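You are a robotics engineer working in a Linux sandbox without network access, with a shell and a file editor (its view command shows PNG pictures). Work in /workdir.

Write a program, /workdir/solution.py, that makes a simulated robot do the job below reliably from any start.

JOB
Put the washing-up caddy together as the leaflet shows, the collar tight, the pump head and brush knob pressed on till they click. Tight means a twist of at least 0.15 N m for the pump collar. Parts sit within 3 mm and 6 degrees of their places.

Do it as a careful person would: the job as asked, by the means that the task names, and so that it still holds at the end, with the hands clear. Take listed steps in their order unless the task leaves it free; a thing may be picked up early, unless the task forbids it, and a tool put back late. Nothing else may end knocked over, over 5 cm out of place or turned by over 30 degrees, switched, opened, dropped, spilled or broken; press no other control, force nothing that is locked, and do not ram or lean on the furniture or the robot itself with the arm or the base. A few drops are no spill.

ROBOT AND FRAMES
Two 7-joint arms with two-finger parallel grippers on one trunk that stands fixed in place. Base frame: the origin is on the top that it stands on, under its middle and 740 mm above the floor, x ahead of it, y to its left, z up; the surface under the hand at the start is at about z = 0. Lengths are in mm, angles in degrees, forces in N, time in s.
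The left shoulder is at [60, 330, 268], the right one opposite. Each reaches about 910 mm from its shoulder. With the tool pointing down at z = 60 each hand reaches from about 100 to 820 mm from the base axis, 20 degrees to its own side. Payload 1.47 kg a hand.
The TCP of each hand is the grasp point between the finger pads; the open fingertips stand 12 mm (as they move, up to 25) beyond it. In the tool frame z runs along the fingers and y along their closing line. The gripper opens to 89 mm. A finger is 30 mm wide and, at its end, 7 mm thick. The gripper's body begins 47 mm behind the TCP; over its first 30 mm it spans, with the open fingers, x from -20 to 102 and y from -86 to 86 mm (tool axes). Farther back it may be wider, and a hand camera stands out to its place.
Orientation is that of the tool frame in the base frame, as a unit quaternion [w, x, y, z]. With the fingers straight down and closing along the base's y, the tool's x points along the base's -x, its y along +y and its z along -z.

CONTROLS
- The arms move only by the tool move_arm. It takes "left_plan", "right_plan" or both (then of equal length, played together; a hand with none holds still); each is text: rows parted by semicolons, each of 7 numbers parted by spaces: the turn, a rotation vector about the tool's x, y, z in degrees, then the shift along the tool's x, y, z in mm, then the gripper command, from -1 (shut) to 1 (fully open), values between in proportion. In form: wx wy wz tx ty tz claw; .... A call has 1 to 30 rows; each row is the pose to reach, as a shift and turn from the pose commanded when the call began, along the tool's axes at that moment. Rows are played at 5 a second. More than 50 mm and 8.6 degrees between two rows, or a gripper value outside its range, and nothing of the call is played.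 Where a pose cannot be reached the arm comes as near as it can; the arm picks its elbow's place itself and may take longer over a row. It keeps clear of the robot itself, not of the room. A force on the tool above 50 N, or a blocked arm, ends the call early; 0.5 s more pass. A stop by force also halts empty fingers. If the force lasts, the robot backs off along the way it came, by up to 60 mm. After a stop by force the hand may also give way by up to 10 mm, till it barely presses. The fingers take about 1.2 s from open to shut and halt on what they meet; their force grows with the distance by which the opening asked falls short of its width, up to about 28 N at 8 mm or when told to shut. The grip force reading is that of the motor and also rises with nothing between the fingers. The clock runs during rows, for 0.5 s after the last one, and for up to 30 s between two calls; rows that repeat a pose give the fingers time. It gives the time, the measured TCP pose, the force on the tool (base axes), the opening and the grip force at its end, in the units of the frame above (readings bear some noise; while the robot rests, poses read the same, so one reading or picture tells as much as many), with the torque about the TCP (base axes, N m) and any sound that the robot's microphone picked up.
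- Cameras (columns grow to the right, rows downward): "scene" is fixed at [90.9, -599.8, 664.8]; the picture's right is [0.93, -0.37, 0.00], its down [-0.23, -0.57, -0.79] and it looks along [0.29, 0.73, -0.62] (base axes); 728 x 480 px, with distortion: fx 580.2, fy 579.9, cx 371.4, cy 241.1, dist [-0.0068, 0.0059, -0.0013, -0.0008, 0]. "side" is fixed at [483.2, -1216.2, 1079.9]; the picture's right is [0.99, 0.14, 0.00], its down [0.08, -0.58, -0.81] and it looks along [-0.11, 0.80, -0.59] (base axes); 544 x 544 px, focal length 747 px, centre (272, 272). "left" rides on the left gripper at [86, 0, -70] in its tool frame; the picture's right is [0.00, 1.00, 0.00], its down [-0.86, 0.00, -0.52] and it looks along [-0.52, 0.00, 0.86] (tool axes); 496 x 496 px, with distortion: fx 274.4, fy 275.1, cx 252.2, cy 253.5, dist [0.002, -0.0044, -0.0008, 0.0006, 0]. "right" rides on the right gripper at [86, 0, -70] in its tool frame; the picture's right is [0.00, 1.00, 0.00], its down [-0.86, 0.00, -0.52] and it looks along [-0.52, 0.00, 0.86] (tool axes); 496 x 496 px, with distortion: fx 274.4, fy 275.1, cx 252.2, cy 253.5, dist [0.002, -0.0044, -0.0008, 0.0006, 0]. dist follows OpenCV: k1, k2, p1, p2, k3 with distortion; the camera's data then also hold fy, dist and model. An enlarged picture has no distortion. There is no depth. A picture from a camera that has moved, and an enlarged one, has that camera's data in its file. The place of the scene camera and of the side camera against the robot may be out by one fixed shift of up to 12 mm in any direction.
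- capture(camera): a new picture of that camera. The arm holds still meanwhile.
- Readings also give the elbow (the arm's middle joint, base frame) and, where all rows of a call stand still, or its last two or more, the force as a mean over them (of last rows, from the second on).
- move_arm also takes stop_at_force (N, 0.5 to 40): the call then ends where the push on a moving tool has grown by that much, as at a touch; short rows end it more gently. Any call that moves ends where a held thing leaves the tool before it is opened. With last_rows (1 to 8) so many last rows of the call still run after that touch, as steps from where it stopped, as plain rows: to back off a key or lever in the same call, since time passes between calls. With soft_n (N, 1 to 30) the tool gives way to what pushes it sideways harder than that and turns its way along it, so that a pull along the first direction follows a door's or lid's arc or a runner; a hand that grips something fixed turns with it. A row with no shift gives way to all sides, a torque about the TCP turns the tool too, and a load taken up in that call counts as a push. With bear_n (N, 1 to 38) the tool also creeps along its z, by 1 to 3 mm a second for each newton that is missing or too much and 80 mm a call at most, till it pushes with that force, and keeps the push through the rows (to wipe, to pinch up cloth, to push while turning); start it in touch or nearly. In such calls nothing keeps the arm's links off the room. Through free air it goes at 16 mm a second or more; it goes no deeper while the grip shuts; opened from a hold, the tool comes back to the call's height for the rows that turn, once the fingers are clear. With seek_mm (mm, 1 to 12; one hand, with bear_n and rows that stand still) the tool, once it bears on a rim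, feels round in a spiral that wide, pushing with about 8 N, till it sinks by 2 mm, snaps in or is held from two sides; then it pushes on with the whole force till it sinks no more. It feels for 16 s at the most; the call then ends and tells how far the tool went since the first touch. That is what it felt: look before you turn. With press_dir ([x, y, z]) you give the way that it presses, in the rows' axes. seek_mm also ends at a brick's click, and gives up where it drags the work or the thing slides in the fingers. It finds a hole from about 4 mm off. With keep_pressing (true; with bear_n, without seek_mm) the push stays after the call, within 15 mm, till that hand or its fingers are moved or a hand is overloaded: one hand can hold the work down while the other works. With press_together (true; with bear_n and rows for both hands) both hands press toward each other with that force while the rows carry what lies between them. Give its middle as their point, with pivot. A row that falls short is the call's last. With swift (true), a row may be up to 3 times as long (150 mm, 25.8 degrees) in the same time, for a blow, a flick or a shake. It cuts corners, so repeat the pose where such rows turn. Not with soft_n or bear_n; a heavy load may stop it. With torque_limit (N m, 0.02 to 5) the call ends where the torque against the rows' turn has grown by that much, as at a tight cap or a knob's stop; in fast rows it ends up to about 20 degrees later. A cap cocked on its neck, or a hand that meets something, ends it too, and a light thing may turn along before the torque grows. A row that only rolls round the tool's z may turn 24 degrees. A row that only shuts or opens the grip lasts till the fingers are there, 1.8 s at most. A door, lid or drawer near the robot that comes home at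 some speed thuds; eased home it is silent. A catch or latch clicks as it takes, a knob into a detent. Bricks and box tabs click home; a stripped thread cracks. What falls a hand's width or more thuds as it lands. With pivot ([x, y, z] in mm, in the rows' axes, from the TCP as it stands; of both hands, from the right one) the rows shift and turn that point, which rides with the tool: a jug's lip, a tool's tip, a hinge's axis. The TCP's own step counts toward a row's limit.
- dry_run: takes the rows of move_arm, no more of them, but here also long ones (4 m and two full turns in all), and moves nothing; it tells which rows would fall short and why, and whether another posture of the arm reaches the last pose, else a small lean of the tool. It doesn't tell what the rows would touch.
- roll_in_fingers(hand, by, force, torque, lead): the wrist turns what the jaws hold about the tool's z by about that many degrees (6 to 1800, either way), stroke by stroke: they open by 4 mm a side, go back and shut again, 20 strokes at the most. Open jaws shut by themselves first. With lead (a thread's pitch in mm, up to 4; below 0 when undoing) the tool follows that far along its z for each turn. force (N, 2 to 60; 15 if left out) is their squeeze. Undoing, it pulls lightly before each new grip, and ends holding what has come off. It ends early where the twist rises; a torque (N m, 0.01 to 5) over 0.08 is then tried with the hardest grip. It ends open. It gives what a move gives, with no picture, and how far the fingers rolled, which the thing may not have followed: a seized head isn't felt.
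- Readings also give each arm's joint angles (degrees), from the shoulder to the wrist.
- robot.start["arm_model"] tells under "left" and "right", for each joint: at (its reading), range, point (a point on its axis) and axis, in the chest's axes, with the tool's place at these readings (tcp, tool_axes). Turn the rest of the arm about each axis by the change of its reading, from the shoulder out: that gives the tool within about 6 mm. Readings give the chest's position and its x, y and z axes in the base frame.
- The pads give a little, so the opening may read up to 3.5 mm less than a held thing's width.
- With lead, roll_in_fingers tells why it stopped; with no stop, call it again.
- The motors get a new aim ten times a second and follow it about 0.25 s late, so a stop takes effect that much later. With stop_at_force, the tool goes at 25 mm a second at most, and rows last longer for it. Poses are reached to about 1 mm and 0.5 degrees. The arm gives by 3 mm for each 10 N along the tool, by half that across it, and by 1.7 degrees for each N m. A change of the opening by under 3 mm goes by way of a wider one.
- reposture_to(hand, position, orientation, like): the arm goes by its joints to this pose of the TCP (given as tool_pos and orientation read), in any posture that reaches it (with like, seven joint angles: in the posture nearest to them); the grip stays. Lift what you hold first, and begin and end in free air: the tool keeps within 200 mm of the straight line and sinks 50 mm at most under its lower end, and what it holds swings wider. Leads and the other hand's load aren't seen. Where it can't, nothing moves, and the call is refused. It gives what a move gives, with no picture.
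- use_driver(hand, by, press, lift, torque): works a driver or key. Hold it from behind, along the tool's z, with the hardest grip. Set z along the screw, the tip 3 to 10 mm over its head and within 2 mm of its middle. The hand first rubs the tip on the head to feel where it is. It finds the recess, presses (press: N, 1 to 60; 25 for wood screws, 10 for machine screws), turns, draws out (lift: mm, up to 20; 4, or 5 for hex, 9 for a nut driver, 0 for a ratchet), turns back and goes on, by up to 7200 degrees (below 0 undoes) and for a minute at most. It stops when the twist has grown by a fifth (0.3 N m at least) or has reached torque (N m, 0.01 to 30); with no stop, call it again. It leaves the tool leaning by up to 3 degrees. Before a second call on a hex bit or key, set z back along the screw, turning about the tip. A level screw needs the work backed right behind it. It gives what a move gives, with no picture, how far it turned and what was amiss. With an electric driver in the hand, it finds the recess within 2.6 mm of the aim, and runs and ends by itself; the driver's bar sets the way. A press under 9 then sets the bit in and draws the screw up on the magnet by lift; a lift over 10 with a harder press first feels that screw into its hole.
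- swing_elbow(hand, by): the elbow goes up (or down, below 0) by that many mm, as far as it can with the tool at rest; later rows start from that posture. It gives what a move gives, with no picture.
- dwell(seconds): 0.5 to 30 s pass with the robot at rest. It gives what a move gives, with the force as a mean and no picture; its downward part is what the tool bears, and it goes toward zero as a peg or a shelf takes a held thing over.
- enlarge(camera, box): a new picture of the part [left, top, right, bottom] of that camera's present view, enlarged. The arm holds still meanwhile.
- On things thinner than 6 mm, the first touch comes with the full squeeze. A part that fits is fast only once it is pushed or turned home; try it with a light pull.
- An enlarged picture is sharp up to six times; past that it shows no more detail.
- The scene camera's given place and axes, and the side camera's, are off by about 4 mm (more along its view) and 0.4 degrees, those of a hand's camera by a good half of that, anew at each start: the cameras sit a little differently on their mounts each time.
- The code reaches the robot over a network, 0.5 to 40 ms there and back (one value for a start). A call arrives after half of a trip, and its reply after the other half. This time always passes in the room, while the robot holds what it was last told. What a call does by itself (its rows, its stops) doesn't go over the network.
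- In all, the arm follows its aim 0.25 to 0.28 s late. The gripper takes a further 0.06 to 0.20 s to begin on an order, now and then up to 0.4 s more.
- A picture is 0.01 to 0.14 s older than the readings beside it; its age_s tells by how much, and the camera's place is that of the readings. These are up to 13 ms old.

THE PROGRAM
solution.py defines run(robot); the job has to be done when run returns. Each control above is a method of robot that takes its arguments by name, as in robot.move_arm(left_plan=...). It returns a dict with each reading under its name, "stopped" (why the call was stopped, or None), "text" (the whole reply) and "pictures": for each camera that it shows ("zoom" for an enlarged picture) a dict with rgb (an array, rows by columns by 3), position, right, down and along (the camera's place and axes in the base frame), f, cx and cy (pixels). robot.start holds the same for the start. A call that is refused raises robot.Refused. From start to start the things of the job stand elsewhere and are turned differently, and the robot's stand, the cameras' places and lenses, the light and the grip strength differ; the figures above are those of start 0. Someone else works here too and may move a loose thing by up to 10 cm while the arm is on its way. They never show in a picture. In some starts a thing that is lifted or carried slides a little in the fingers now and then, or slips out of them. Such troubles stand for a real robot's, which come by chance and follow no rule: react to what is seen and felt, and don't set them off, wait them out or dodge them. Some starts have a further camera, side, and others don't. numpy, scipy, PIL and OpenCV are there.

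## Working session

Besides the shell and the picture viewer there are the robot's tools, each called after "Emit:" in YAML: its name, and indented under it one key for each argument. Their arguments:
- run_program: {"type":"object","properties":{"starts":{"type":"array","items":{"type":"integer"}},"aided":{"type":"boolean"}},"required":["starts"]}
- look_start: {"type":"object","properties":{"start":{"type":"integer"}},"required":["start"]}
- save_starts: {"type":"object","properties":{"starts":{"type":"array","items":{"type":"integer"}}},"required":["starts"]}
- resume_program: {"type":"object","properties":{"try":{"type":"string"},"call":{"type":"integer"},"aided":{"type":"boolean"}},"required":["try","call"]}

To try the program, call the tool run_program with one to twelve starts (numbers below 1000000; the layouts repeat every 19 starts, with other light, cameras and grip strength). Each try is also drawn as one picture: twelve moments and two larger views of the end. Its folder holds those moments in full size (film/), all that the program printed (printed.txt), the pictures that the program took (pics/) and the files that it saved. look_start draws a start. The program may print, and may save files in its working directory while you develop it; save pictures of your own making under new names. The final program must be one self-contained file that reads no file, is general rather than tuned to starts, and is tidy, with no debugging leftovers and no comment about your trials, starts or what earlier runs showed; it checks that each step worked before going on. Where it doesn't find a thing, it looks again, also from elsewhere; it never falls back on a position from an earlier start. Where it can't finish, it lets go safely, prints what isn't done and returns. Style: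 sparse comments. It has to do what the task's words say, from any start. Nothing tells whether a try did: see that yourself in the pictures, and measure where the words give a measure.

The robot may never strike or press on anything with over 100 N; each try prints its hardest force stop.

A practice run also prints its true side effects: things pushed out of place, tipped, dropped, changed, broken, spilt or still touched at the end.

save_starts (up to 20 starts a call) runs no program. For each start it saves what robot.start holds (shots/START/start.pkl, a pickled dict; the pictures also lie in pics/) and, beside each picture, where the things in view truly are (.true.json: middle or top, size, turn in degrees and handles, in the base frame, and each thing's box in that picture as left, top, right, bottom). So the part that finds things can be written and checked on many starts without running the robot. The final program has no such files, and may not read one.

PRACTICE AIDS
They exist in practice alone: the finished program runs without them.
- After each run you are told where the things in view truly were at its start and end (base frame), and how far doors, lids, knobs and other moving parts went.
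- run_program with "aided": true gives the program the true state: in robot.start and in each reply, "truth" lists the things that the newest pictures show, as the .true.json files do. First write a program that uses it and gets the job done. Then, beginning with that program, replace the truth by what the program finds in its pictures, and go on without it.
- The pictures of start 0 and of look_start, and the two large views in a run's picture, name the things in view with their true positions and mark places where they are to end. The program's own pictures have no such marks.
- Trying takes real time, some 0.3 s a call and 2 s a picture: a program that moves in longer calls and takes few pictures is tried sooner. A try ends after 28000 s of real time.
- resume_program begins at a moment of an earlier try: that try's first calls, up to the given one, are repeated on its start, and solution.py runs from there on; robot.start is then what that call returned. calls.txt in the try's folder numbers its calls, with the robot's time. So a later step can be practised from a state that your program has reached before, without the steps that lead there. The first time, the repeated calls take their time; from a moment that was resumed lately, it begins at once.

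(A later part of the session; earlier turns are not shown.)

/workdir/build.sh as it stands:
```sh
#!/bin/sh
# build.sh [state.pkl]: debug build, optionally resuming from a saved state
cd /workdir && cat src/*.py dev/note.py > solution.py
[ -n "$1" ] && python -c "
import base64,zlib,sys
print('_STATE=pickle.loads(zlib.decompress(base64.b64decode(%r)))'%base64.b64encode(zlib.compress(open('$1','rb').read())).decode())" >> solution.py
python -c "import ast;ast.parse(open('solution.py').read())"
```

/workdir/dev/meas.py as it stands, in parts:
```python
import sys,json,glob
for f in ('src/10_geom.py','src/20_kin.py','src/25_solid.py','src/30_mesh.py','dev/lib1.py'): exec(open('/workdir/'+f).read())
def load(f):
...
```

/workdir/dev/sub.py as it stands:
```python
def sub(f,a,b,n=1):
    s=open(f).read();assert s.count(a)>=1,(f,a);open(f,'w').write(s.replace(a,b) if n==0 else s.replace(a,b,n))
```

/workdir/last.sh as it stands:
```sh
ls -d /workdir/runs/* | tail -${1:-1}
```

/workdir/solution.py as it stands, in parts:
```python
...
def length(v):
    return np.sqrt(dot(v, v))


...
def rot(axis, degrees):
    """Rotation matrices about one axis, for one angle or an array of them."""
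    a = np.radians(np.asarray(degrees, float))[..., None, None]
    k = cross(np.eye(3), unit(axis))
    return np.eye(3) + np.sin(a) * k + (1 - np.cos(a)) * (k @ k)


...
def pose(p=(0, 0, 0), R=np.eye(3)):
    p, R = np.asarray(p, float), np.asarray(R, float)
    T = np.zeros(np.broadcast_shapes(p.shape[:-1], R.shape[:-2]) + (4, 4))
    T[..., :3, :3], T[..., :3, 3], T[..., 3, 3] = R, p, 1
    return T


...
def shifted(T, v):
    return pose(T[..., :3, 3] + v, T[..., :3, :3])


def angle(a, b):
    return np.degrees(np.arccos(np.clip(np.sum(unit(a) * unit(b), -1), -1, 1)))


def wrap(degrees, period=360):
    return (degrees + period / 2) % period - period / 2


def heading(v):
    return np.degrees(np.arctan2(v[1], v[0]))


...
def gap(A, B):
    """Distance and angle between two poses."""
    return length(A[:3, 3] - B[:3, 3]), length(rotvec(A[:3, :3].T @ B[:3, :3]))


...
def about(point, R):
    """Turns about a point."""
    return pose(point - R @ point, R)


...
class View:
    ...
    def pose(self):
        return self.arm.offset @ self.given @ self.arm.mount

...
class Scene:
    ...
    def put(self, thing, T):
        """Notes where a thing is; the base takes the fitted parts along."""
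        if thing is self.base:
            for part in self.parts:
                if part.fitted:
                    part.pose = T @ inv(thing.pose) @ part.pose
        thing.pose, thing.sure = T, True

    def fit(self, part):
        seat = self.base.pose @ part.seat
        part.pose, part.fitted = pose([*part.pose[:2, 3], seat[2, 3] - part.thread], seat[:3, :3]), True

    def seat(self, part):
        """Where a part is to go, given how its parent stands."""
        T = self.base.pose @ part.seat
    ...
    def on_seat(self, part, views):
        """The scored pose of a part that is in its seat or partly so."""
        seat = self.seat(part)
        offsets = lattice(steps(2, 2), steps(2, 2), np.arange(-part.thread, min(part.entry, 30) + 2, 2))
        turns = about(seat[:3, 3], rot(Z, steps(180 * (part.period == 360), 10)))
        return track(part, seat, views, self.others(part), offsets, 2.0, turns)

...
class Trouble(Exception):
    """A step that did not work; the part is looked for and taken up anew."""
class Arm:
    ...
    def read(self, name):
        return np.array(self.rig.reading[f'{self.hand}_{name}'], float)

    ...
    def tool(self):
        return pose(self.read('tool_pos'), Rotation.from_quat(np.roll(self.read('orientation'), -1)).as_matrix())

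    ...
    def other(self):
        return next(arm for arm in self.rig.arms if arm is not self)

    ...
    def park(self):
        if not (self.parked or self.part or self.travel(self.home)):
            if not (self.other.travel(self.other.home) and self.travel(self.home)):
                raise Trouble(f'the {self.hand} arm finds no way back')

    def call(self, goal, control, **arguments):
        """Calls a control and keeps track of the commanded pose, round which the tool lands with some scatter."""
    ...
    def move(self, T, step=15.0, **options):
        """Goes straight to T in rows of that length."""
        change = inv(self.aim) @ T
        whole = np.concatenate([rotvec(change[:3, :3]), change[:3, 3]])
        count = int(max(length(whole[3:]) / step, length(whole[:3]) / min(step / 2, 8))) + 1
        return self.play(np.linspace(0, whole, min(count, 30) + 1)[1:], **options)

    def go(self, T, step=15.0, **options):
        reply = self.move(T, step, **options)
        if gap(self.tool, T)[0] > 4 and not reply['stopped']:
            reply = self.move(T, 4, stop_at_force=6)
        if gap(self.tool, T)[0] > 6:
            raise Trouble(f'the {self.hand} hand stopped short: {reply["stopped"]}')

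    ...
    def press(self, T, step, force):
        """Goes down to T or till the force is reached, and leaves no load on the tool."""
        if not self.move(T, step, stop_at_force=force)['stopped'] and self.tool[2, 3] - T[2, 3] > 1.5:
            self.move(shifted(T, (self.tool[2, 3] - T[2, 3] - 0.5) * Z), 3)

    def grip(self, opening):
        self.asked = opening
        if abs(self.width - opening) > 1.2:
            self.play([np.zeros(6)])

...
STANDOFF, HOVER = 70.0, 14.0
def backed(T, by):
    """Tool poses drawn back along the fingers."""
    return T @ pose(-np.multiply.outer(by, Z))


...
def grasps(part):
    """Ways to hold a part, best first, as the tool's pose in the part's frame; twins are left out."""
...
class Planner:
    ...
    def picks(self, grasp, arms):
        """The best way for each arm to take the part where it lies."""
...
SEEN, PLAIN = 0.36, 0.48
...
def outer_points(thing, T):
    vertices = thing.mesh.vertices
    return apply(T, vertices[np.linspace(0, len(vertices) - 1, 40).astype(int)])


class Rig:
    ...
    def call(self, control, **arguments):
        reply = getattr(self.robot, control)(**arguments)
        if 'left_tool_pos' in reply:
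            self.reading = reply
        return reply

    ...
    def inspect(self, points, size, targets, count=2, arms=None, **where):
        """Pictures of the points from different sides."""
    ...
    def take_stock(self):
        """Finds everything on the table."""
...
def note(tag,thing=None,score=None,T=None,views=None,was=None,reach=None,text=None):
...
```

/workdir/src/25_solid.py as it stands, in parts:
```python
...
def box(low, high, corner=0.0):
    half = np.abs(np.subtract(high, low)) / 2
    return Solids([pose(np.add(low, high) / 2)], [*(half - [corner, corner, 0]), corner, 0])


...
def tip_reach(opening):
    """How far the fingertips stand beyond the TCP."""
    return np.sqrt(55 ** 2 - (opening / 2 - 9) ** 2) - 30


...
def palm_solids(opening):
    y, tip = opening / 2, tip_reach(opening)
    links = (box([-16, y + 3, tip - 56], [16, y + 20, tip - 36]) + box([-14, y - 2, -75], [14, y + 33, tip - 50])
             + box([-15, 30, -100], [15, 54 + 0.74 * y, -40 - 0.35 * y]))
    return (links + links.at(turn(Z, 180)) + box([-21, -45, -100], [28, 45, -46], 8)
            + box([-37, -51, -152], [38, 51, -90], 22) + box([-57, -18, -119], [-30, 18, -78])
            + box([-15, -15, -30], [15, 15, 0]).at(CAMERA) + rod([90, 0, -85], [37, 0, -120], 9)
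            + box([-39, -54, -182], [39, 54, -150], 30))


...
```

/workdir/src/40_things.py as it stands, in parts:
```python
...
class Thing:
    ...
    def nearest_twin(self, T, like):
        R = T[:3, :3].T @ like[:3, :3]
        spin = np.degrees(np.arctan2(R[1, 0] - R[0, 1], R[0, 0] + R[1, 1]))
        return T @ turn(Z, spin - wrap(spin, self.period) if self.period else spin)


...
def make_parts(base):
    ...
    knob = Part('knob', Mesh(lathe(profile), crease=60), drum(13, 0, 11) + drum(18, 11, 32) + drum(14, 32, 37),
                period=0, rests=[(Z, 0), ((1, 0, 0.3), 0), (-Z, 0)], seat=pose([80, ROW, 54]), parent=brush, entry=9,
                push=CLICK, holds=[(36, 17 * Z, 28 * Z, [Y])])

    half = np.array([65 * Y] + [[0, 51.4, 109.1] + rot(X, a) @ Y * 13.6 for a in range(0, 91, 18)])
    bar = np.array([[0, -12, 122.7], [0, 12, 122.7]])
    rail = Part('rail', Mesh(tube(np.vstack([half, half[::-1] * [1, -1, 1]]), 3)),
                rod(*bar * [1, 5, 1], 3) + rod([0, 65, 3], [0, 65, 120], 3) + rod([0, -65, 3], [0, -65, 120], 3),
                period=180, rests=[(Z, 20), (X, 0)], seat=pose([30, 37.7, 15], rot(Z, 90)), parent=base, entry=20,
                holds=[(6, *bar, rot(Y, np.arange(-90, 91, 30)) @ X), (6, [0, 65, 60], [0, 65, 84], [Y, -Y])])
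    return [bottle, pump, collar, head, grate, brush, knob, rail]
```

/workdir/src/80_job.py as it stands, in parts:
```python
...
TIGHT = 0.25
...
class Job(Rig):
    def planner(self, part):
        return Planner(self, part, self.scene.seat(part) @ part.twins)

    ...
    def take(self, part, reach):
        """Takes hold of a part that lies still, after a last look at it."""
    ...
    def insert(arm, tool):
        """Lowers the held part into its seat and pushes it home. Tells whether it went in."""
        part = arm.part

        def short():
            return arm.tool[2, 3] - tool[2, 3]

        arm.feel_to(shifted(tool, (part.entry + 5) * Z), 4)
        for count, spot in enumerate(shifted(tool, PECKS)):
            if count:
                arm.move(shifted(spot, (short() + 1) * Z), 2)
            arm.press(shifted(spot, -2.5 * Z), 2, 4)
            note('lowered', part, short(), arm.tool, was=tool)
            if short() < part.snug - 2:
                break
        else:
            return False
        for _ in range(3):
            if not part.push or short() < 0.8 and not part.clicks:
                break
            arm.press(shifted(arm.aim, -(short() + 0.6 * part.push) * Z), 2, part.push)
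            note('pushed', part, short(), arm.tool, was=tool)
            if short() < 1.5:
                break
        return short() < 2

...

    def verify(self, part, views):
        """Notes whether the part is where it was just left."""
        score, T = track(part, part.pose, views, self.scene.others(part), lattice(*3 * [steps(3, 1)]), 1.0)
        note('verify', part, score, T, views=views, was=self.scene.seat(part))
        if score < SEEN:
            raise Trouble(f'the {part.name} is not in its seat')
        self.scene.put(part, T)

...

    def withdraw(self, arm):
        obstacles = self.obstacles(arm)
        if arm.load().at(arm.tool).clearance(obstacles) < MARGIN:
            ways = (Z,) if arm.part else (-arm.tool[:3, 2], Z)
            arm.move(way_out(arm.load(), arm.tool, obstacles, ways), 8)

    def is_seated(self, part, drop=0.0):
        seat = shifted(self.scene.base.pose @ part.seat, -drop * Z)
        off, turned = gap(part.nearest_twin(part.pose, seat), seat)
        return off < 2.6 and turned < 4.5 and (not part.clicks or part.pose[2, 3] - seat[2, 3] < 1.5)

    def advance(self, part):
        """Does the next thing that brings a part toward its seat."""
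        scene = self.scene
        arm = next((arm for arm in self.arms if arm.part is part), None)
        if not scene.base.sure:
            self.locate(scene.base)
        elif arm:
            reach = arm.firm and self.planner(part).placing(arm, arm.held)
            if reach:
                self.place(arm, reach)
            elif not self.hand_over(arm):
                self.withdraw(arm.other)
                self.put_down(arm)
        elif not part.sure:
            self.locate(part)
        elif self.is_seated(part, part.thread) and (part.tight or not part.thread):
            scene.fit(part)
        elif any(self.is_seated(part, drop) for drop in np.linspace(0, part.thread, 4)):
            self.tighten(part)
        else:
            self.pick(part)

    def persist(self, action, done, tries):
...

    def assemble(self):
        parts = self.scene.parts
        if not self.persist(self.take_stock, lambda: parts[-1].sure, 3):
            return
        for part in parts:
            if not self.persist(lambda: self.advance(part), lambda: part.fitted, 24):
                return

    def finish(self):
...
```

View /workdir/v/a.png

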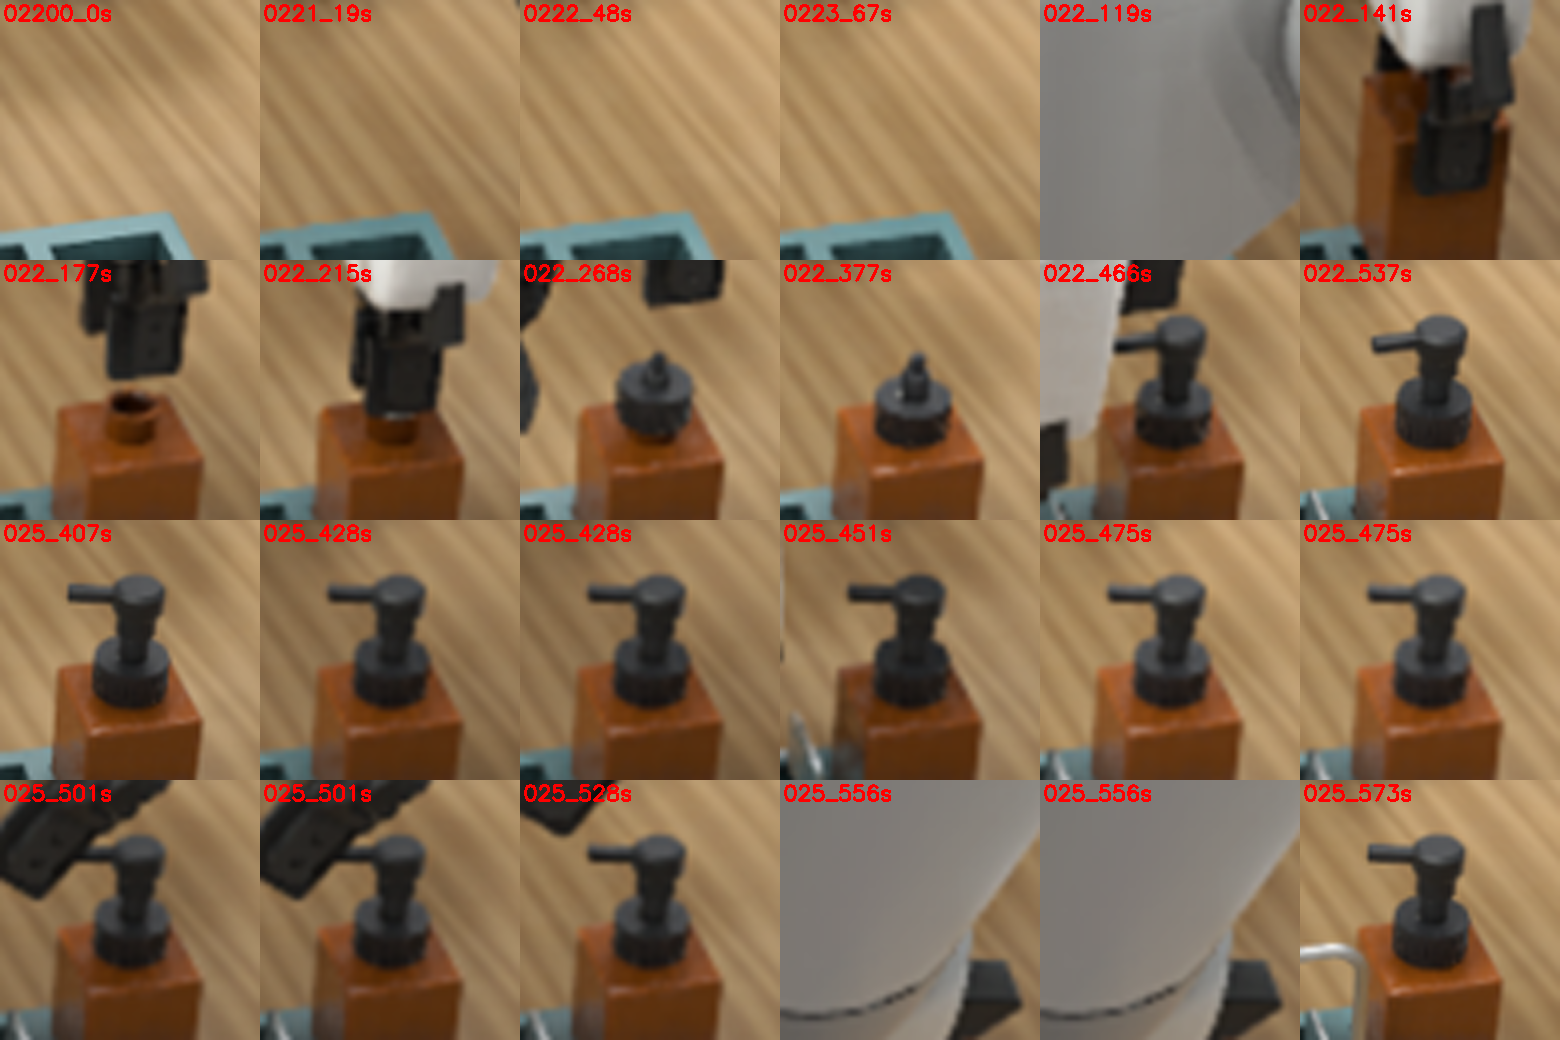

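```bash
cd /workdir; python - <<'E'
exec(open('dev/sub.py').read())
sub('src/25_solid.py',"box([-15, 30, -100], [15, 54","box([-12, 30, -100], [12, 54")
sub('src/40_things.py',"seat=pose([30, 37.7, 15], rot(Z, 90)), parent=base, entry=20,","seat=pose([30, 37.7, 13], rot(Z, 90)), parent=base, entry=22,")
f='src/80_job.py'
s=open(f).read()
a=s.index("    def verify(self");b=s.index("    def withdraw(self")
s=s[:a]+'''    def verify(self, part, views=None):
        """Notes how a part lies in its seat."""
        part.fitted = part.sure = False
        size = 2 * part.mesh.radius + 40
        views = views or self.inspect(outer_points(part, part.pose), size, [part], elevation=40, distance=max(200, size))
        score, T = self.scene.on_seat(part, views)
        note('verify', part, score, T, views=views, was=self.scene.seat(part))
        if score < SEEN:
            raise Trouble(f'the {part.name} is not in its seat')
        self.scene.put(part, T)

    def take_from_above(self, part):
        """Grips a seated part about its axis, to turn it."""
        upright = next(grasp for grasp in grasps(part) if grasp.tool[2, 2] < -0.999 and length(grasp.tool[:2, 3]) < 0.1
                       and grasp.tool[2, 3] - tip_reach(grasp.width) > 2.5)
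        part.pose = pose(part.pose[:3, 3], rot(Z, heading(part.pose[:3, 0])))
        reach = min(self.planner(part).picks(upright, self.arms), key=lambda reach: reach.cost, default=None)
        if not reach:
            raise Trouble(f'neither hand reaches the {part.name}')
        reach.arm.other.park()
        self.take(part, reach)
        return reach.arm

    def leave(self, arm, part):
        arm.grip(part.holds[0][0] + 20)
        arm.go(backed(arm.aim, STANDOFF), 10)
        self.verify(part)

    def tighten(self, collar):
        arm = self.take_from_above(collar)
        start = arm.tool[2, 3]
        for _ in range(3):
            reply = arm.call(None, 'roll_in_fingers', hand=arm.hand, by=720, force=15, torque=TIGHT, lead=3)
            note('rolled', collar, start - arm.tool[2, 3], arm.tool, text=reply['stopped'])
            if reply['stopped']:
                break
        collar.pose = shifted(collar.pose, (arm.tool[2, 3] - start) * Z)
        collar.tight = 'torque' in str(reply['stopped'])
        self.leave(arm, collar)

    def straighten(self, part):
        arm = self.take_from_above(part)
        askew = wrap(heading(self.scene.seat(part)[:3, 0]) - heading(part.pose[:3, 0]))
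        change = about(part.pose[:3, 3], rot(Z, np.clip(askew, -60, 60)))
        arm.move(change @ arm.aim, 6, torque_limit=0.3)
        note('turned', part, askew, arm.tool, text=str(self.reading['stopped']) + str(arm.read('torque')))
        part.pose = change @ part.pose
        self.leave(arm, part)

'''+s[b:]
a=s.index("    def is_seated(self");b=s.index("    def advance(self")
s=s[:a]+'''    def is_seated(self, part, drop=0.0, any_turn=False):
        seat, T = shifted(self.scene.seat(part), -drop * Z), part.pose
        off, turned = gap(part.nearest_twin(T, seat), seat)
        turned = angle(T[:3, 2], Z) if any_turn else turned
        return off < 2.6 and turned < 4.5 and (not part.clicks or T[2, 3] - seat[2, 3] < 1.5)

'''+s[b:]
s=s.replace('''        elif any(self.is_seated(part, drop) for drop in np.linspace(0, part.thread, 4)):
            self.tighten(part)
''','''        elif part.thread and any(self.is_seated(part, drop) for drop in np.linspace(0, part.thread, 4)):
            self.tighten(part)
        elif part.clicks and self.is_seated(part, any_turn=True):
            self.straighten(part)
''')
s=s.replace('''        if not self.persist(self.take_stock, lambda: parts[-1].sure, 3):
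            return
        for part in parts:
            if not self.persist(lambda: self.advance(part), lambda: part.fitted, 24):
                return
''','''        if self.persist(self.take_stock, lambda: parts[-1].sure, 3) and all(map(self.fit, parts)):
            for part in parts:
                if part.clicks:
                    self.persist(lambda: self.verify(part), lambda: False, 1)
                    self.fit(part)
''')
s=s.replace('''    def assemble(self):
''','''    def fit(self, part):
        return self.persist(lambda: self.advance(part), lambda: part.fitted, 24)

    def assemble(self):
        """Fits the parts in their order, and sees at the end that those pressed on have stayed on."""
''')
s=s.replace("arm.press(shifted(spot, -2.5 * Z), 2, 4)","arm.press(shifted(spot, -4 * Z), 2, 4)")
open(f,'w').write(s)
E
./build.sh runs/022_start3/s218.pkl; cat >> solution.py <<'E'
def _asm(self):
    self.take_stock();h=self.scene.parts[3];self.verify(h);self.fit(h)
Job.assemble=_asm
E
```

```text
(no output)
```

Emit:
resume_program:
  try: "022_start3"
  call: 218
  aided: true

```text
start 3: the program ran to its end; ended at 453 s after 29 calls; force stops 0; side effects: none; picture: runs/026_start3/film.png
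truly, at the start (base frame, mm): caddy base middle [258.0, 7.0, 18.0], turned -9.0 degrees; square soap bottle middle [351.0, 273.0, 62.0], turned 72.0 degrees; soap pump middle [422.0, 199.0, 74.0], turned -81.0 degrees; sponge grate middle [297.0, -274.0, 40.0], turned -91.0 degrees; brush head middle [377.0, -236.0, 44.0], turned -91.0 degrees; cloth rail middle [441.0, -278.0, 67.0], turned -1.0 degrees; pump collar middle [270.0, 245.0, 23.0], turned 174.0 degrees; pump head middle [488.0, 12.0, 12.0], turned 81.0 degrees; brush knob middle [375.0, -337.0, 43.0], turned 138.0 degrees; rail packing middle [361.0, -276.0, 12.0], turned -91.0 degrees; leaflet middle [615.0, -20.0, 133.0], turned -90.0 degrees; pump packing middle [360.0, 230.0, 24.0], turned -81.0 degrees; yellow baby t-shirt middle [423.0, -479.0, 23.0], its own corners (two of the hem, then the upper outer ends) [[479.0, -528.0, 35.0], [327.0, -530.0, 2.0], [409.0, -384.0, 1.0], [498.0, -511.0, 27.0]], the middle of its top edge [490.0, -525.0, 2.0], 25% lying open
truly, at the end (base frame, mm): caddy base middle [258.0, 7.0, 18.0], turned -10.0 degrees; square soap bottle middle [178.0, 11.0, 59.0], turned -9.0 degrees; soap pump middle [177.0, 12.0, 77.0], turned -89.0 degrees; sponge grate middle [297.0, -274.0, 40.0], turned -91.0 degrees; brush head middle [377.0, -236.0, 44.0], turned -91.0 degrees; cloth rail middle [441.0, -278.0, 67.0], turned -1.0 degrees; pump collar middle [178.0, 11.0, 103.0], turned 161.0 degrees; pump head middle [187.0, 10.0, 137.0], turned -10.0 degrees; brush knob middle [375.0, -337.0, 43.0], turned 138.0 degrees; yellow baby t-shirt middle [423.0, -479.0, 23.0], its own corners (two of the hem, then the upper outer ends) [[479.0, -528.0, 35.0], [327.0, -530.0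, 2.0], [409.0, -384.0, 1.0], [498.0, -511.0, 27.0]], the middle of its top edge [490.0, -525.0, 2.0], 25% lying open; rail packing middle [361.0, -276.0, 12.0], turned -91.0 degrees
Not done: grate, brush head, knob, rail
```

```bash
cd /workdir; cat $(sh last.sh)/notes.txt | cut -c1-200
```

```text
# c219 refused right [ 74. -67.   2. 115.  18.  87. -78.] it found no way there; nothing moved
#0 c230 38s verify pump head 0.68 d[ 1.3 -0.   0.7] r[  0.2  -0.8 -17.6]
#1 c233 44s take pump head 0.65 [178.   11.4 125.1] z[  0   0 100] x-26
#2 c237 53s turned pump head 16.88 [178.2  12.4 156.6] z[   0    0 -100] x-24 None[ 0.  0. -0.]
#3 c244 65s verify pump head 0.65 d[0.3 0.1 0.6] r[ 0.3 -1.  -1.3]
>> Not done: grate, brush head, knob, rail
```

```bash
cd /workdir; ./build.sh
```

```text
(no output)
```

Emit:
run_program:
  starts: [1,2,10,0]
  aided: true

```text
start 1: the program ran to its end; ended at 558 s after 282 calls; force stops 0; side effects: none; picture: runs/027_start1/film.png
truly, at the start (base frame, mm): caddy base middle [217.0, -26.0, 18.0], turned -170.0 degrees; square soap bottle middle [338.0, 326.0, 62.0], turned -179.0 degrees; soap pump middle [360.0, 230.0, 74.0], turned -90.0 degrees; sponge grate middle [236.0, -219.0, 40.0], turned -86.0 degrees; brush head middle [313.0, -174.0, 44.0], turned -86.0 degrees; cloth rail middle [381.0, -209.0, 67.0], turned 4.0 degrees; pump collar middle [253.0, 193.0, 23.0], turned 91.0 degrees; pump head middle [307.0, 268.0, 26.0], turned 172.0 degrees; brush knob middle [319.0, -253.0, 43.0], turned -86.0 degrees; rail packing middle [301.0, -214.0, 12.0], turned -86.0 degrees; leaflet middle [548.0, 72.0, 133.0], turned -94.0 degrees; yellow baby t-shirt middle [373.0, -429.0, 23.0], its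 own corners (two of the hem, then the upper outer ends) [[429.0, -478.0, 35.0], [277.0, -480.0, 2.0], [359.0, -334.0, 1.0], [448.0, -461.0, 27.0]], the middle of its top edge [440.0, -475.0, 2.0], 25% lying open; pump packing middle [305.0, 270.0, 24.0], turned -90.0 degrees
truly, at the end (base frame, mm): caddy base middle [217.0, -26.0, 18.0], turned -170.0 degrees; square soap bottle middle [293.0, -2.0, 59.0], turned 100.0 degrees; soap pump middle [294.0, -3.0, 77.0], turned -97.0 degrees; sponge grate middle [215.0, -18.0, 37.0], turned -170.0 degrees; brush head middle [135.0, -32.0, 43.0], turned -92.0 degrees; cloth rail middle [194.0, -67.0, 76.0], turned 100.0 degrees; pump collar middle [293.0, -2.0, 103.0], turned 144.0 degrees; pump head middle [284.0, -4.0, 136.0], turned -169.0 degrees; brush knob middle [135.0, -32.0, 73.0], turned -80.0 degrees; red baby t-shirt middle [373.0, 517.0, 20.0], its own corners (two of the hem, then the upper outer ends) [[329.0, 538.0, 1.0], [361.0, 534.0, 2.0], [311.0, 547.0, 3.0], [403.0, 463.0, 1.0]], the middle of its top edge [380.0, 586.0, 2.0], 28% lying open; yellow baby t-shirt middle [373.0, -429.0, 23.0], its own corners (two of the hem, then the upper outer ends) [[429.0, -478.0, 35.0], [277.0, -480.0, 2.0], [359.0, -334.0, 1.0], [448.0, -461.0, 27.0]], the middle of its top edge [440.0, -475.0, 2.0], 25% lying open; pump packing middle [304.0, 271.0, 24.0], turned -90.0 degrees
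Trying again: the collar is not in its seat
The caddy is put together.

start 2: the program ran to its end; ended at 709 s after 433 calls; force stops 0; side effects: caddy head is still touched; picture: runs/027_start2/film.png
truly, at the start (base frame, mm): caddy base middle [330.0, -13.0, 18.0], turned -87.0 degrees; square soap bottle middle [152.0, 173.0, 48.0], turned 6.0 degrees; soap pump middle [369.0, 189.0, 74.0], turned -93.0 degrees; sponge grate middle [257.0, -281.0, 40.0], turned 21.0 degrees; brush head middle [354.0, -205.0, 44.0], turned 54.0 degrees; cloth rail middle [408.0, -260.0, 67.0], turned 2.0 degrees; pump collar middle [308.0, 365.0, 9.0], turned -15.0 degrees; pump head middle [217.0, -72.0, 12.0], turned 134.0 degrees; brush knob middle [345.0, -302.0, 43.0], turned -88.0 degrees; leaflet middle [558.0, 56.0, 133.0], turned -87.0 degrees; rail packing middle [328.0, -263.0, 12.0], turned -88.0 degrees; pump packing middle [316.0, 232.0, 24.0], turned -93.0 degrees; yellow baby t-shirt middle [373.0, -480.0, 23.0], its own corners (two of the hem, then the upper outer ends) [[429.0, -528.0, 35.0], [277.0, -530.0, 2.0], [359.0, -384.0, 1.0], [448.0, -511.0, 27.0]], the middle of its top edge [439.0, -525.0, 2.0], 25% lying open
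truly, at the end (base frame, mm): caddy base middle [330.0, -13.0, 18.0], turned -87.0 degrees; square soap bottle middle [317.0, 67.0, 95.0], turned -86.0 degrees; soap pump middle [316.0, 67.0, 113.0], turned -81.0 degrees; sponge grate middle [257.0, -281.0, 40.0], turned 21.0 degrees; brush head middle [354.0, -205.0, 44.0], turned 54.0 degrees; cloth rail middle [408.0, -260.0, 67.0], turned 2.0 degrees; pump collar middle [317.0, 68.0, 139.0], turned -71.0 degrees; pump head middle [317.0, 58.0, 178.0], turned -85.0 degrees; brush knob middle [345.0, -302.0, 43.0], turned -88.0 degrees; pump packing middle [316.0, 232.0, 24.0], turned -92.0 degrees; leaflet middle [558.0, 56.0, 133.0], turned -87.0 degrees; yellow baby t-shirt middle [373.0, -480.0, 23.0], its own corners (two of the hem, then the upper outer ends) [[429.0, -528.0, 35.0], [277.0, -530.0, 2.0], [359.0, -384.0, 1.0], [448.0, -511.0, 27.0]], the middle of its top edge [439.0, -525.0, 2.0], 25% lying open; rail packing middle [328.0, -263.0, 12.0], turned -88.0 degrees; red baby t-shirt middle [373.0, 467.0, 20.0], its own corners (two of the hem, then the upper outer ends) [[329.0, 488.0, 1.0], [361.0, 484.0, 2.0], [311.0, 497.0, 3.0], [404.0, 413.0, 1.0]], the middle of its top edge [381.0, 536.0, 2.0], 28% lying open
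Trying again: the pump is not where it was
Trying again: the pump is not where it was
Trying again: the pump is not where it was
Trying again: the pump is not where it was
Trying again: the pump is not where it was
Trying again: the pump is not where it was
Trying again: the pump is not where it was
Trying again: the pump is not where it was
Trying again: the pump is not where it was
Trying again: the pump is not where it was
Trying again: the pump is not where it was
Trying again: the pump is not where it was
Trying again: there is no room to put the pump head down
Trying again: there is no room to put the pump head down
Not done: pump head, grate, brush head, knob, rail

start 10: the program ran to its end; ended at 892 s after 459 calls; force stops 0; side effects: none; picture: runs/027_start10/film.png
truly, at the start (base frame, mm): caddy base middle [232.0, 126.0, 18.0], turned 177.0 degrees; square soap bottle middle [532.0, 473.0, 26.0], turned 29.0 degrees; soap pump middle [402.0, 325.0, 74.0], turned -85.0 degrees; sponge grate middle [253.0, -148.0, 40.0], turned 92.0 degrees; brush head middle [336.0, -80.0, 44.0], turned -86.0 degrees; cloth rail middle [404.0, -116.0, 67.0], turned 4.0 degrees; pump collar middle [338.0, 308.0, 23.0], turned -177.0 degrees; pump head middle [390.0, 440.0, 26.0], turned 82.0 degrees; brush knob middle [342.0, -160.0, 43.0], turned -86.0 degrees; rail packing middle [324.0, -121.0, 12.0], turned -86.0 degrees; pump packing middle [344.0, 360.0, 24.0], turned -85.0 degrees; leaflet middle [584.0, 155.0, 133.0], turned -91.0 degrees; yellow baby t-shirt middle [423.0, -330.0, 23.0], its own corners (two of the hem, then the upper outer ends) [[479.0, -378.0, 35.0], [327.0, -380.0, 2.0], [409.0, -234.0, 1.0], [498.0,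 -361.0, 27.0]], the middle of its top edge [489.0, -375.0, 2.0], 25% lying open
truly, at the end (base frame, mm): caddy base middle [233.0, 126.0, 18.0], turned 177.0 degrees; square soap bottle middle [312.0, 131.0, 59.0], turned 87.0 degrees; soap pump middle [312.0, 131.0, 77.0], turned -90.0 degrees; sponge grate middle [233.0, 135.0, 37.0], turned 177.0 degrees; brush head middle [153.0, 141.0, 43.0], turned -86.0 degrees; cloth rail middle [200.0, 90.0, 76.0], turned -94.0 degrees; pump collar middle [312.0, 131.0, 103.0], turned -151.0 degrees; pump head middle [303.0, 131.0, 137.0], turned 176.0 degrees; brush knob middle [153.0, 141.0, 73.0], turned -85.0 degrees; red baby t-shirt middle [423.0, 617.0, 20.0], its own corners (two of the hem, then the upper outer ends) [[379.0, 638.0, 1.0], [411.0, 634.0, 2.0], [361.0, 647.0, 3.0], [454.0, 563.0, 1.0]], the middle of its top edge [431.0, 686.0, 2.0], 28% lying open; pump packing middle [344.0, 360.0, 24.0], turned -85.0 degrees; yellow baby t-shirt middle [423.0, -330.0, 23.0], its own corners (two of the hem, then the upper outer ends) [[479.0, -378.0, 35.0], [327.0, -380.0, 2.0], [409.0, -234.0, 1.0], [498.0, -361.0, 27.0]], the middle of its top edge [489.0, -375.0, 2.0], 25% lying open
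Trying again: the left arm finds no way back
Trying again: the left arm finds no way back
Trying again: the rail lies differently
Trying again: the rail lies differently
Trying again: the rail lies differently
Trying again: the rail lies differently
Trying again: the rail lies differently
The caddy is put together.

start 0: the program ran to its end; ended at 819 s after 427 calls; force stops 0; side effects: none; picture: runs/027_start0/film.png
truly, at the start (base frame, mm): caddy base middle [212.0, 70.0, 18.0], turned 131.0 degrees; square soap bottle middle [464.0, 155.0, 48.0], turned 136.0 degrees; soap pump middle [411.0, 280.0, 74.0], turned -90.0 degrees; sponge grate middle [308.0, -220.0, 40.0], turned -84.0 degrees; brush head middle [386.0, -136.0, 44.0], turned -94.0 degrees; cloth rail middle [448.0, -180.0, 67.0], turned -4.0 degrees; pump collar middle [401.0, 416.0, 16.0], turned 165.0 degrees; pump head middle [285.0, 442.0, 12.0], turned -94.0 degrees; brush knob middle [390.0, -235.0, 43.0], turned 160.0 degrees; pump packing middle [355.0, 320.0, 24.0], turned -90.0 degrees; red baby t-shirt middle [423.0, 567.0, 20.0], its own corners (two of the hem, then the upper outer ends) [[379.0, 588.0, 1.0], [411.0, 584.0, 2.0], [361.0, 597.0, 3.0], [454.0, 513.0, 1.0]], the middle of its top edge [431.0, 636.0, 2.0], 28% lying open; rail packing middle [368.0, -175.0, 12.0], turned -94.0 degrees; leaflet middle [615.0, 80.0, 133.0], turned -90.0 degrees
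truly, at the end (base frame, mm): caddy base middle [212.0, 70.0, 18.0], turned 131.0 degrees; square soap bottle middle [271.0, 15.0, 59.0], turned 131.0 degrees; soap pump middle [271.0, 16.0, 77.0], turned -119.0 degrees; sponge grate middle [219.0, 75.0, 37.0], turned -49.0 degrees; brush head middle [166.0, 136.0, 43.0], turned -82.0 degrees; cloth rail middle [164.0, 68.0, 76.0], turned 41.0 degrees; pump collar middle [271.0, 15.0, 103.0], turned 69.0 degrees; pump head middle [265.0, 23.0, 137.0], turned 132.0 degrees; brush knob middle [166.0, 136.0, 73.0], turned 161.0 degrees; red baby t-shirt middle [423.0, 566.0, 19.0], its own corners (two of the hem, then the upper outer ends) [[379.0, 588.0, 1.0], [411.0, 584.0, 2.0], [361.0, 597.0, 3.0], [454.0, 513.0, 1.0]], the middle of its top edge [431.0, 635.0, 2.0], 28% lying open; yellow baby t-shirt middle [423.0, -380.0, 23.0], its own corners (two of the hem, then the upper outer ends) [[479.0, -428.0, 35.0], [327.0, -430.0, 2.0], [409.0, -284.0, 1.0], [498.0, -411.0, 27.0]], the middle of its top edge [489.0, -425.0, 2.0], 25% lying open; pump packing middle [355.0, 319.0, 24.0], turned -90.0 degrees
Trying again: the collar is not in its seat
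Trying again: the fingers did not close on the part
The caddy is put together.
```

```bash
cd /workdir; for d in $(sh last.sh 4); do echo $d; cat $d/printed.txt | cut -c1-200| head -30; done
```

```text
/workdir/runs/027_start0
Trying again: the collar is not in its seat
Trying again: the fingers did not close on the part
The caddy is put together.
/workdir/runs/027_start1
Trying again: the collar is not in its seat
The caddy is put together.
/workdir/runs/027_start10
Trying again: the left arm finds no way back
Trying again: the left arm finds no way back
Trying again: the rail lies differently
Trying again: the rail lies differently
Trying again: the rail lies differently
Trying again: the rail lies differently
Trying again: the rail lies differently
The caddy is put together.
/workdir/runs/027_start2
Trying again: the pump is not where it was
Trying again: the pump is not where it was
Trying again: the pump is not where it was
Trying again: the pump is not where it was
Trying again: the pump is not where it was
Trying again: the pump is not where it was
Trying again: the pump is not where it was
Trying again: the pump is not where it was
Trying again: the pump is not where it was
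Trying again: the pump is not where it was
Trying again: the pump is not where it was
Trying again: the pump is not where it was
Trying again: there is no room to put the pump head down
Trying again: there is no room to put the pump head down
Not done: pump head, grate, brush head, knob, rail
```

```bash
cd /workdir; cat runs/027_start2/notes.txt | cut -c1-180 | tail -n +14
```

```text
#13 c53 209s pick bottle 11.43 [173.5 176.  145.1] z[-26  -3 -97] x-174 right w51.4 tilt15 c14
#14 c58 240s take bottle 0.71 [151.9 173.8  -0. ] z[  0   0 100] x96
#15 c71 283s parent base 0.53 d[ 0.5 -0.2 -0. ] r[-0. -0.  0.]
#16 c71 284s in hand bottle 0.71 d[1.6 1.1 1. ] r[0.2 0.  0. ]
#17 c73 293s lowered bottle 1.02 d[0.4 0.2 1. ] r[ 0.1 -0.1 -0. ] 
#18 c74 297s pushed bottle 0.92 d[0.7 0.4 0.9] r[0.3 0.1 0.1] 
#19 c78 304s verify bottle 0.79 d[-0.4 -0.1  0. ] r[-0.1  0.4  0.1]
#20 c78 304s pick pump 1.60 [370.  189.6 202.9] z[   0    0 -100] x-119 left w12.1 tilt0 c8
#21 c85 317s take pump 0.61 [369.9 189.1  18. ] z[  0   0 100] x1
#22 c96 344s parent bottle 0.71 d[0.  0.3 0. ] r[ 0. -0.  0.]
#23 c96 344s in hand pump 0.55 d[-0.8 -0.1  0.5] r[0.2 0.4 0. ]
#24 c98 355s lowered pump 0.18 d[ 0.6 -0.3  0.2] r[ 0.  -0.2  0. ] 
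#25 c102 362s verify pump 0.70 d[-0.4  1.4 -0.6] r[ 0.2  0.2 -0. ]
#26 c102 365s pick collar 139.47 [307.8 366.1 119. ] z[   0    0 -100] x-72 left w32.2 tilt180 c63
#27 c106 373s take collar 0.74 [307.7 365.7  17. ] z[   0    0 -100] x-88
#28 c115 428s hand over collar 71.11 [314.1 -95.1 189.7] z[-26  97   0] x-165 right w32.2 tilt30 c176
#29 c120 439s in hand collar 0.69 d[0.6 1.4 1.3] r[-1.2  0.3  1.1]
#30 c135 488s parent pump 0.65 d[ 0.4 -0.1 -0. ] r[-0.  0. -0.]
#31 c135 488s in hand collar 0.71 d[1.3 0.8 1.8] r[-0.5 -1.9 -0. ]
#32 c137 500s lowered collar -0.32 d[ 0.4 -0.1 -0.3] r[-0.2 -0.2  0. ] 
#33 c141 507s verify collar 0.74 d[-0.7 -0.9 -0.7] r[-0.1  3.2 -0. ]
#34 c145 514s take collar 0.73 [317.3  67.8 102.3] z[  0   0 100] x-85
#35 c149 593s rolled collar 4.50 [317.4  66.  125.2] z[   0    0 -100] x-69
   c150 roll_in_fingers the twist at the wrist rose to the torque asked for []
#36 c150 661s rolled collar 7.00 [318.2  66.3 122.7] z[   0   -1 -100] x-29 the twist at the wrist rose to the torque asked for
#37 c159 680s verify collar 0.76 d[ 0.  -1.3 -7.9] r[ 0.3 -0.1  0. ]
#38 c159 680s pick pump head 0.00 [224.4 -78.4 101.3] z[   0    0 -100] x149 left w22 tilt0 c8
#39 c163 689s take pump head 0.73 [224.5 -78.8   0. ] z[  0   0 100] x135
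#40 c175 718s parent pump 0.51 d[-0.2 -1.   0. ] r[-0.  0. -0.]
#41 c175 718s in hand pump head 0.64 d[ 0.8 -1.1  1.2] r[ 0.1 -0.  -0.8]
#42 c177 724s lowered pump head 7.80 d[ 0.5 -1.2  7.8] r[-0.1  0.2 -0.3] 
#43 c179 728s lowered pump head 7.90 d[ 0.5 -0.2  7.9] r[-0.2 -0.1  0.1] 
#44 c181 732s lowered pump head 7.90 d[ 1.3 -0.8  7.9] r[-0.2  0.1  0.1] 
#45 c183 736s lowered pump head 8.20 d[ 0.1 -0.4  8.2] r[-0.2 -0.1  0.1] 
#46 c185 740s lowered pump head 7.40 d[ 0.7 -2.   7.4] r[-0.4 -0.2  0.2] 
#47 c187 745s lowered pump head 7.90 d[1.1 0.3 7.9] r[-0.2 -0.1 -0.1] 
#48 c189 751s lowered pump head 7.40 d[-0.8 -1.1  7.4] r[-0.1 -0.2 -0.1] 
#49 c191 756s lowered pump head 7.30 d[ 1.6 -1.3  7.3] r[-0.2 -0.1 -0.1] 
#50 c194 761s parent pump 0.11 d[-1.4  4.5  0. ] r[ 0. -0.  0.]
>> Trying again: the pump is not where it was
#51 c202 785s search base 0.61 [330.1 -12.1  -0. ] z[  0   0 100] x-87
#52 c207 798s confirm base 0.66 [330.2 -12.1  -0. ] z[  0   0 100] x-87
#53 c212 810s parent pump 0.13 d[-0.6  1.2  0. ] r[-0.  0.  0.]
>> Trying again: the pump is not where it was
#54 c221 839s search base 0.60 [330.3 -11.9  -0. ] z[  0   0 100] x-87
#55 c227 856s confirm base 0.57 [330.2 -12.    0. ] z[  0   0 100] x-87
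#56 c232 870s parent pump 0.14 d[-1.   3.1 -0. ] r[ 0.  0. -0.]
>> Trying again: the pump is not where it was
#57 c241 912s search base 0.62 [330.6 -12.   -0. ] z[  0   0 100] x-87
#58 c249 938s confirm base 0.58 [330.3 -12.4   0. ] z[  0   0 100] x-87
#59 c254 950s parent pump 0.15 d[-0.5  1.3  0. ] r[-0.  0.  0.]
>> Trying again: the pump is not where it was
#60 c262 973s search base 0.63 [330.2 -12.1  -0. ] z[  0   0 100] x-87
#61 c270 1004s confirm base 0.59 [330.1 -12.3   0. ] z[  0   0 100] x-87
#62 c275 1016s parent pump 0.14 d[-1.1  3.3  0. ] r[-0.  0. -0.]
>> Trying again: the pump is not where it was
#63 c283 1045s search base 0.59 [331.  -12.2  -0. ] z[  0   0 100] x-87
#64 c291 1071s confirm base 0.58 [330.5 -12.5   0. ] z[  0   0 100] x-87
#65 c296 1082s parent pump 0.15 d[-0.3  1.1  0. ] r[-0.  0.  0.]
>> Trying again: the pump is not where it was
#66 c302 1099s search base 0.55 [330.8 -11.9  -0. ] z[  0   0 100] x-87
#67 c310 1120s confirm base 0.58 [330.6 -12.2   0. ] z[  0   0 100] x-87
#68 c315 1131s parent pump 0.16 d[-0.7  3.2  0. ] r[-0.  0.  0.]
>> Trying again: the pump is not where it was
#69 c322 1149s search base 0.59 [330.5 -12.3  -0. ] z[  0   0 100] x-87
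#70 c331 1184s confirm base 0.62 [330.  -11.6  -0. ] z[  0   0 100] x-87
#71 c337 1196s parent pump 0.17 d[-0.8  1.3  0. ] r[-0.  0.  0.]
>> Trying again: the pump is not where it was
#72 c346 1216s search base 0.58 [330.4 -12.2   0. ] z[  0   0 100] x-88
#73 c354 1236s confirm base 0.60 [330.7 -12.    0. ] z[  0   0 100] x-87
#74 c360 1248s parent pump 0.18 d[-0.9  4.   0. ] r[-0.  0.  0.]
>> Trying again: the pump is not where it was
#75 c368 1267s search base 0.53 [330.5 -12.2  -0. ] z[  0   0 100] x-87
#76 c375 1287s confirm base 0.61 [330.8 -12.1  -0. ] z[  0   0 100] x-87
#77 c380 1297s parent pump 0.16 d[-1.2  3.7 -0. ] r[-0. -0. -0.]
>> Trying again: the pump is not where it was
#78 c389 1318s search base 0.59 [330.8 -12.   -0. ] z[  0   0 100] x-87
#79 c397 1338s confirm base 0.57 [330.7 -12.3   0. ] z[  0   0 100] x-87
#80 c402 1346s parent pump 0.15 d[-0.3  1.1  0. ] r[-0.  0.  0.]
>> Trying again: the pump is not where it was
#81 c413 1366s search base 0.56 [330.6 -11.8  -0. ] z[  0   0 100] x-87
#82 c422 1390s confirm base 0.56 [330.5 -12.    0. ] z[  0   0 100] x-87
#83 c431 1412s parent pump 0.19 d[-0.9  4.4  0. ] r[-0. -0.  0.]
>> Trying again: the pump is not where it was
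>> Trying again: there is no room to put the pump head down
>> Trying again: there is no room to put the pump head down
>> Not done: pump head, grate, brush head, knob, rail
```

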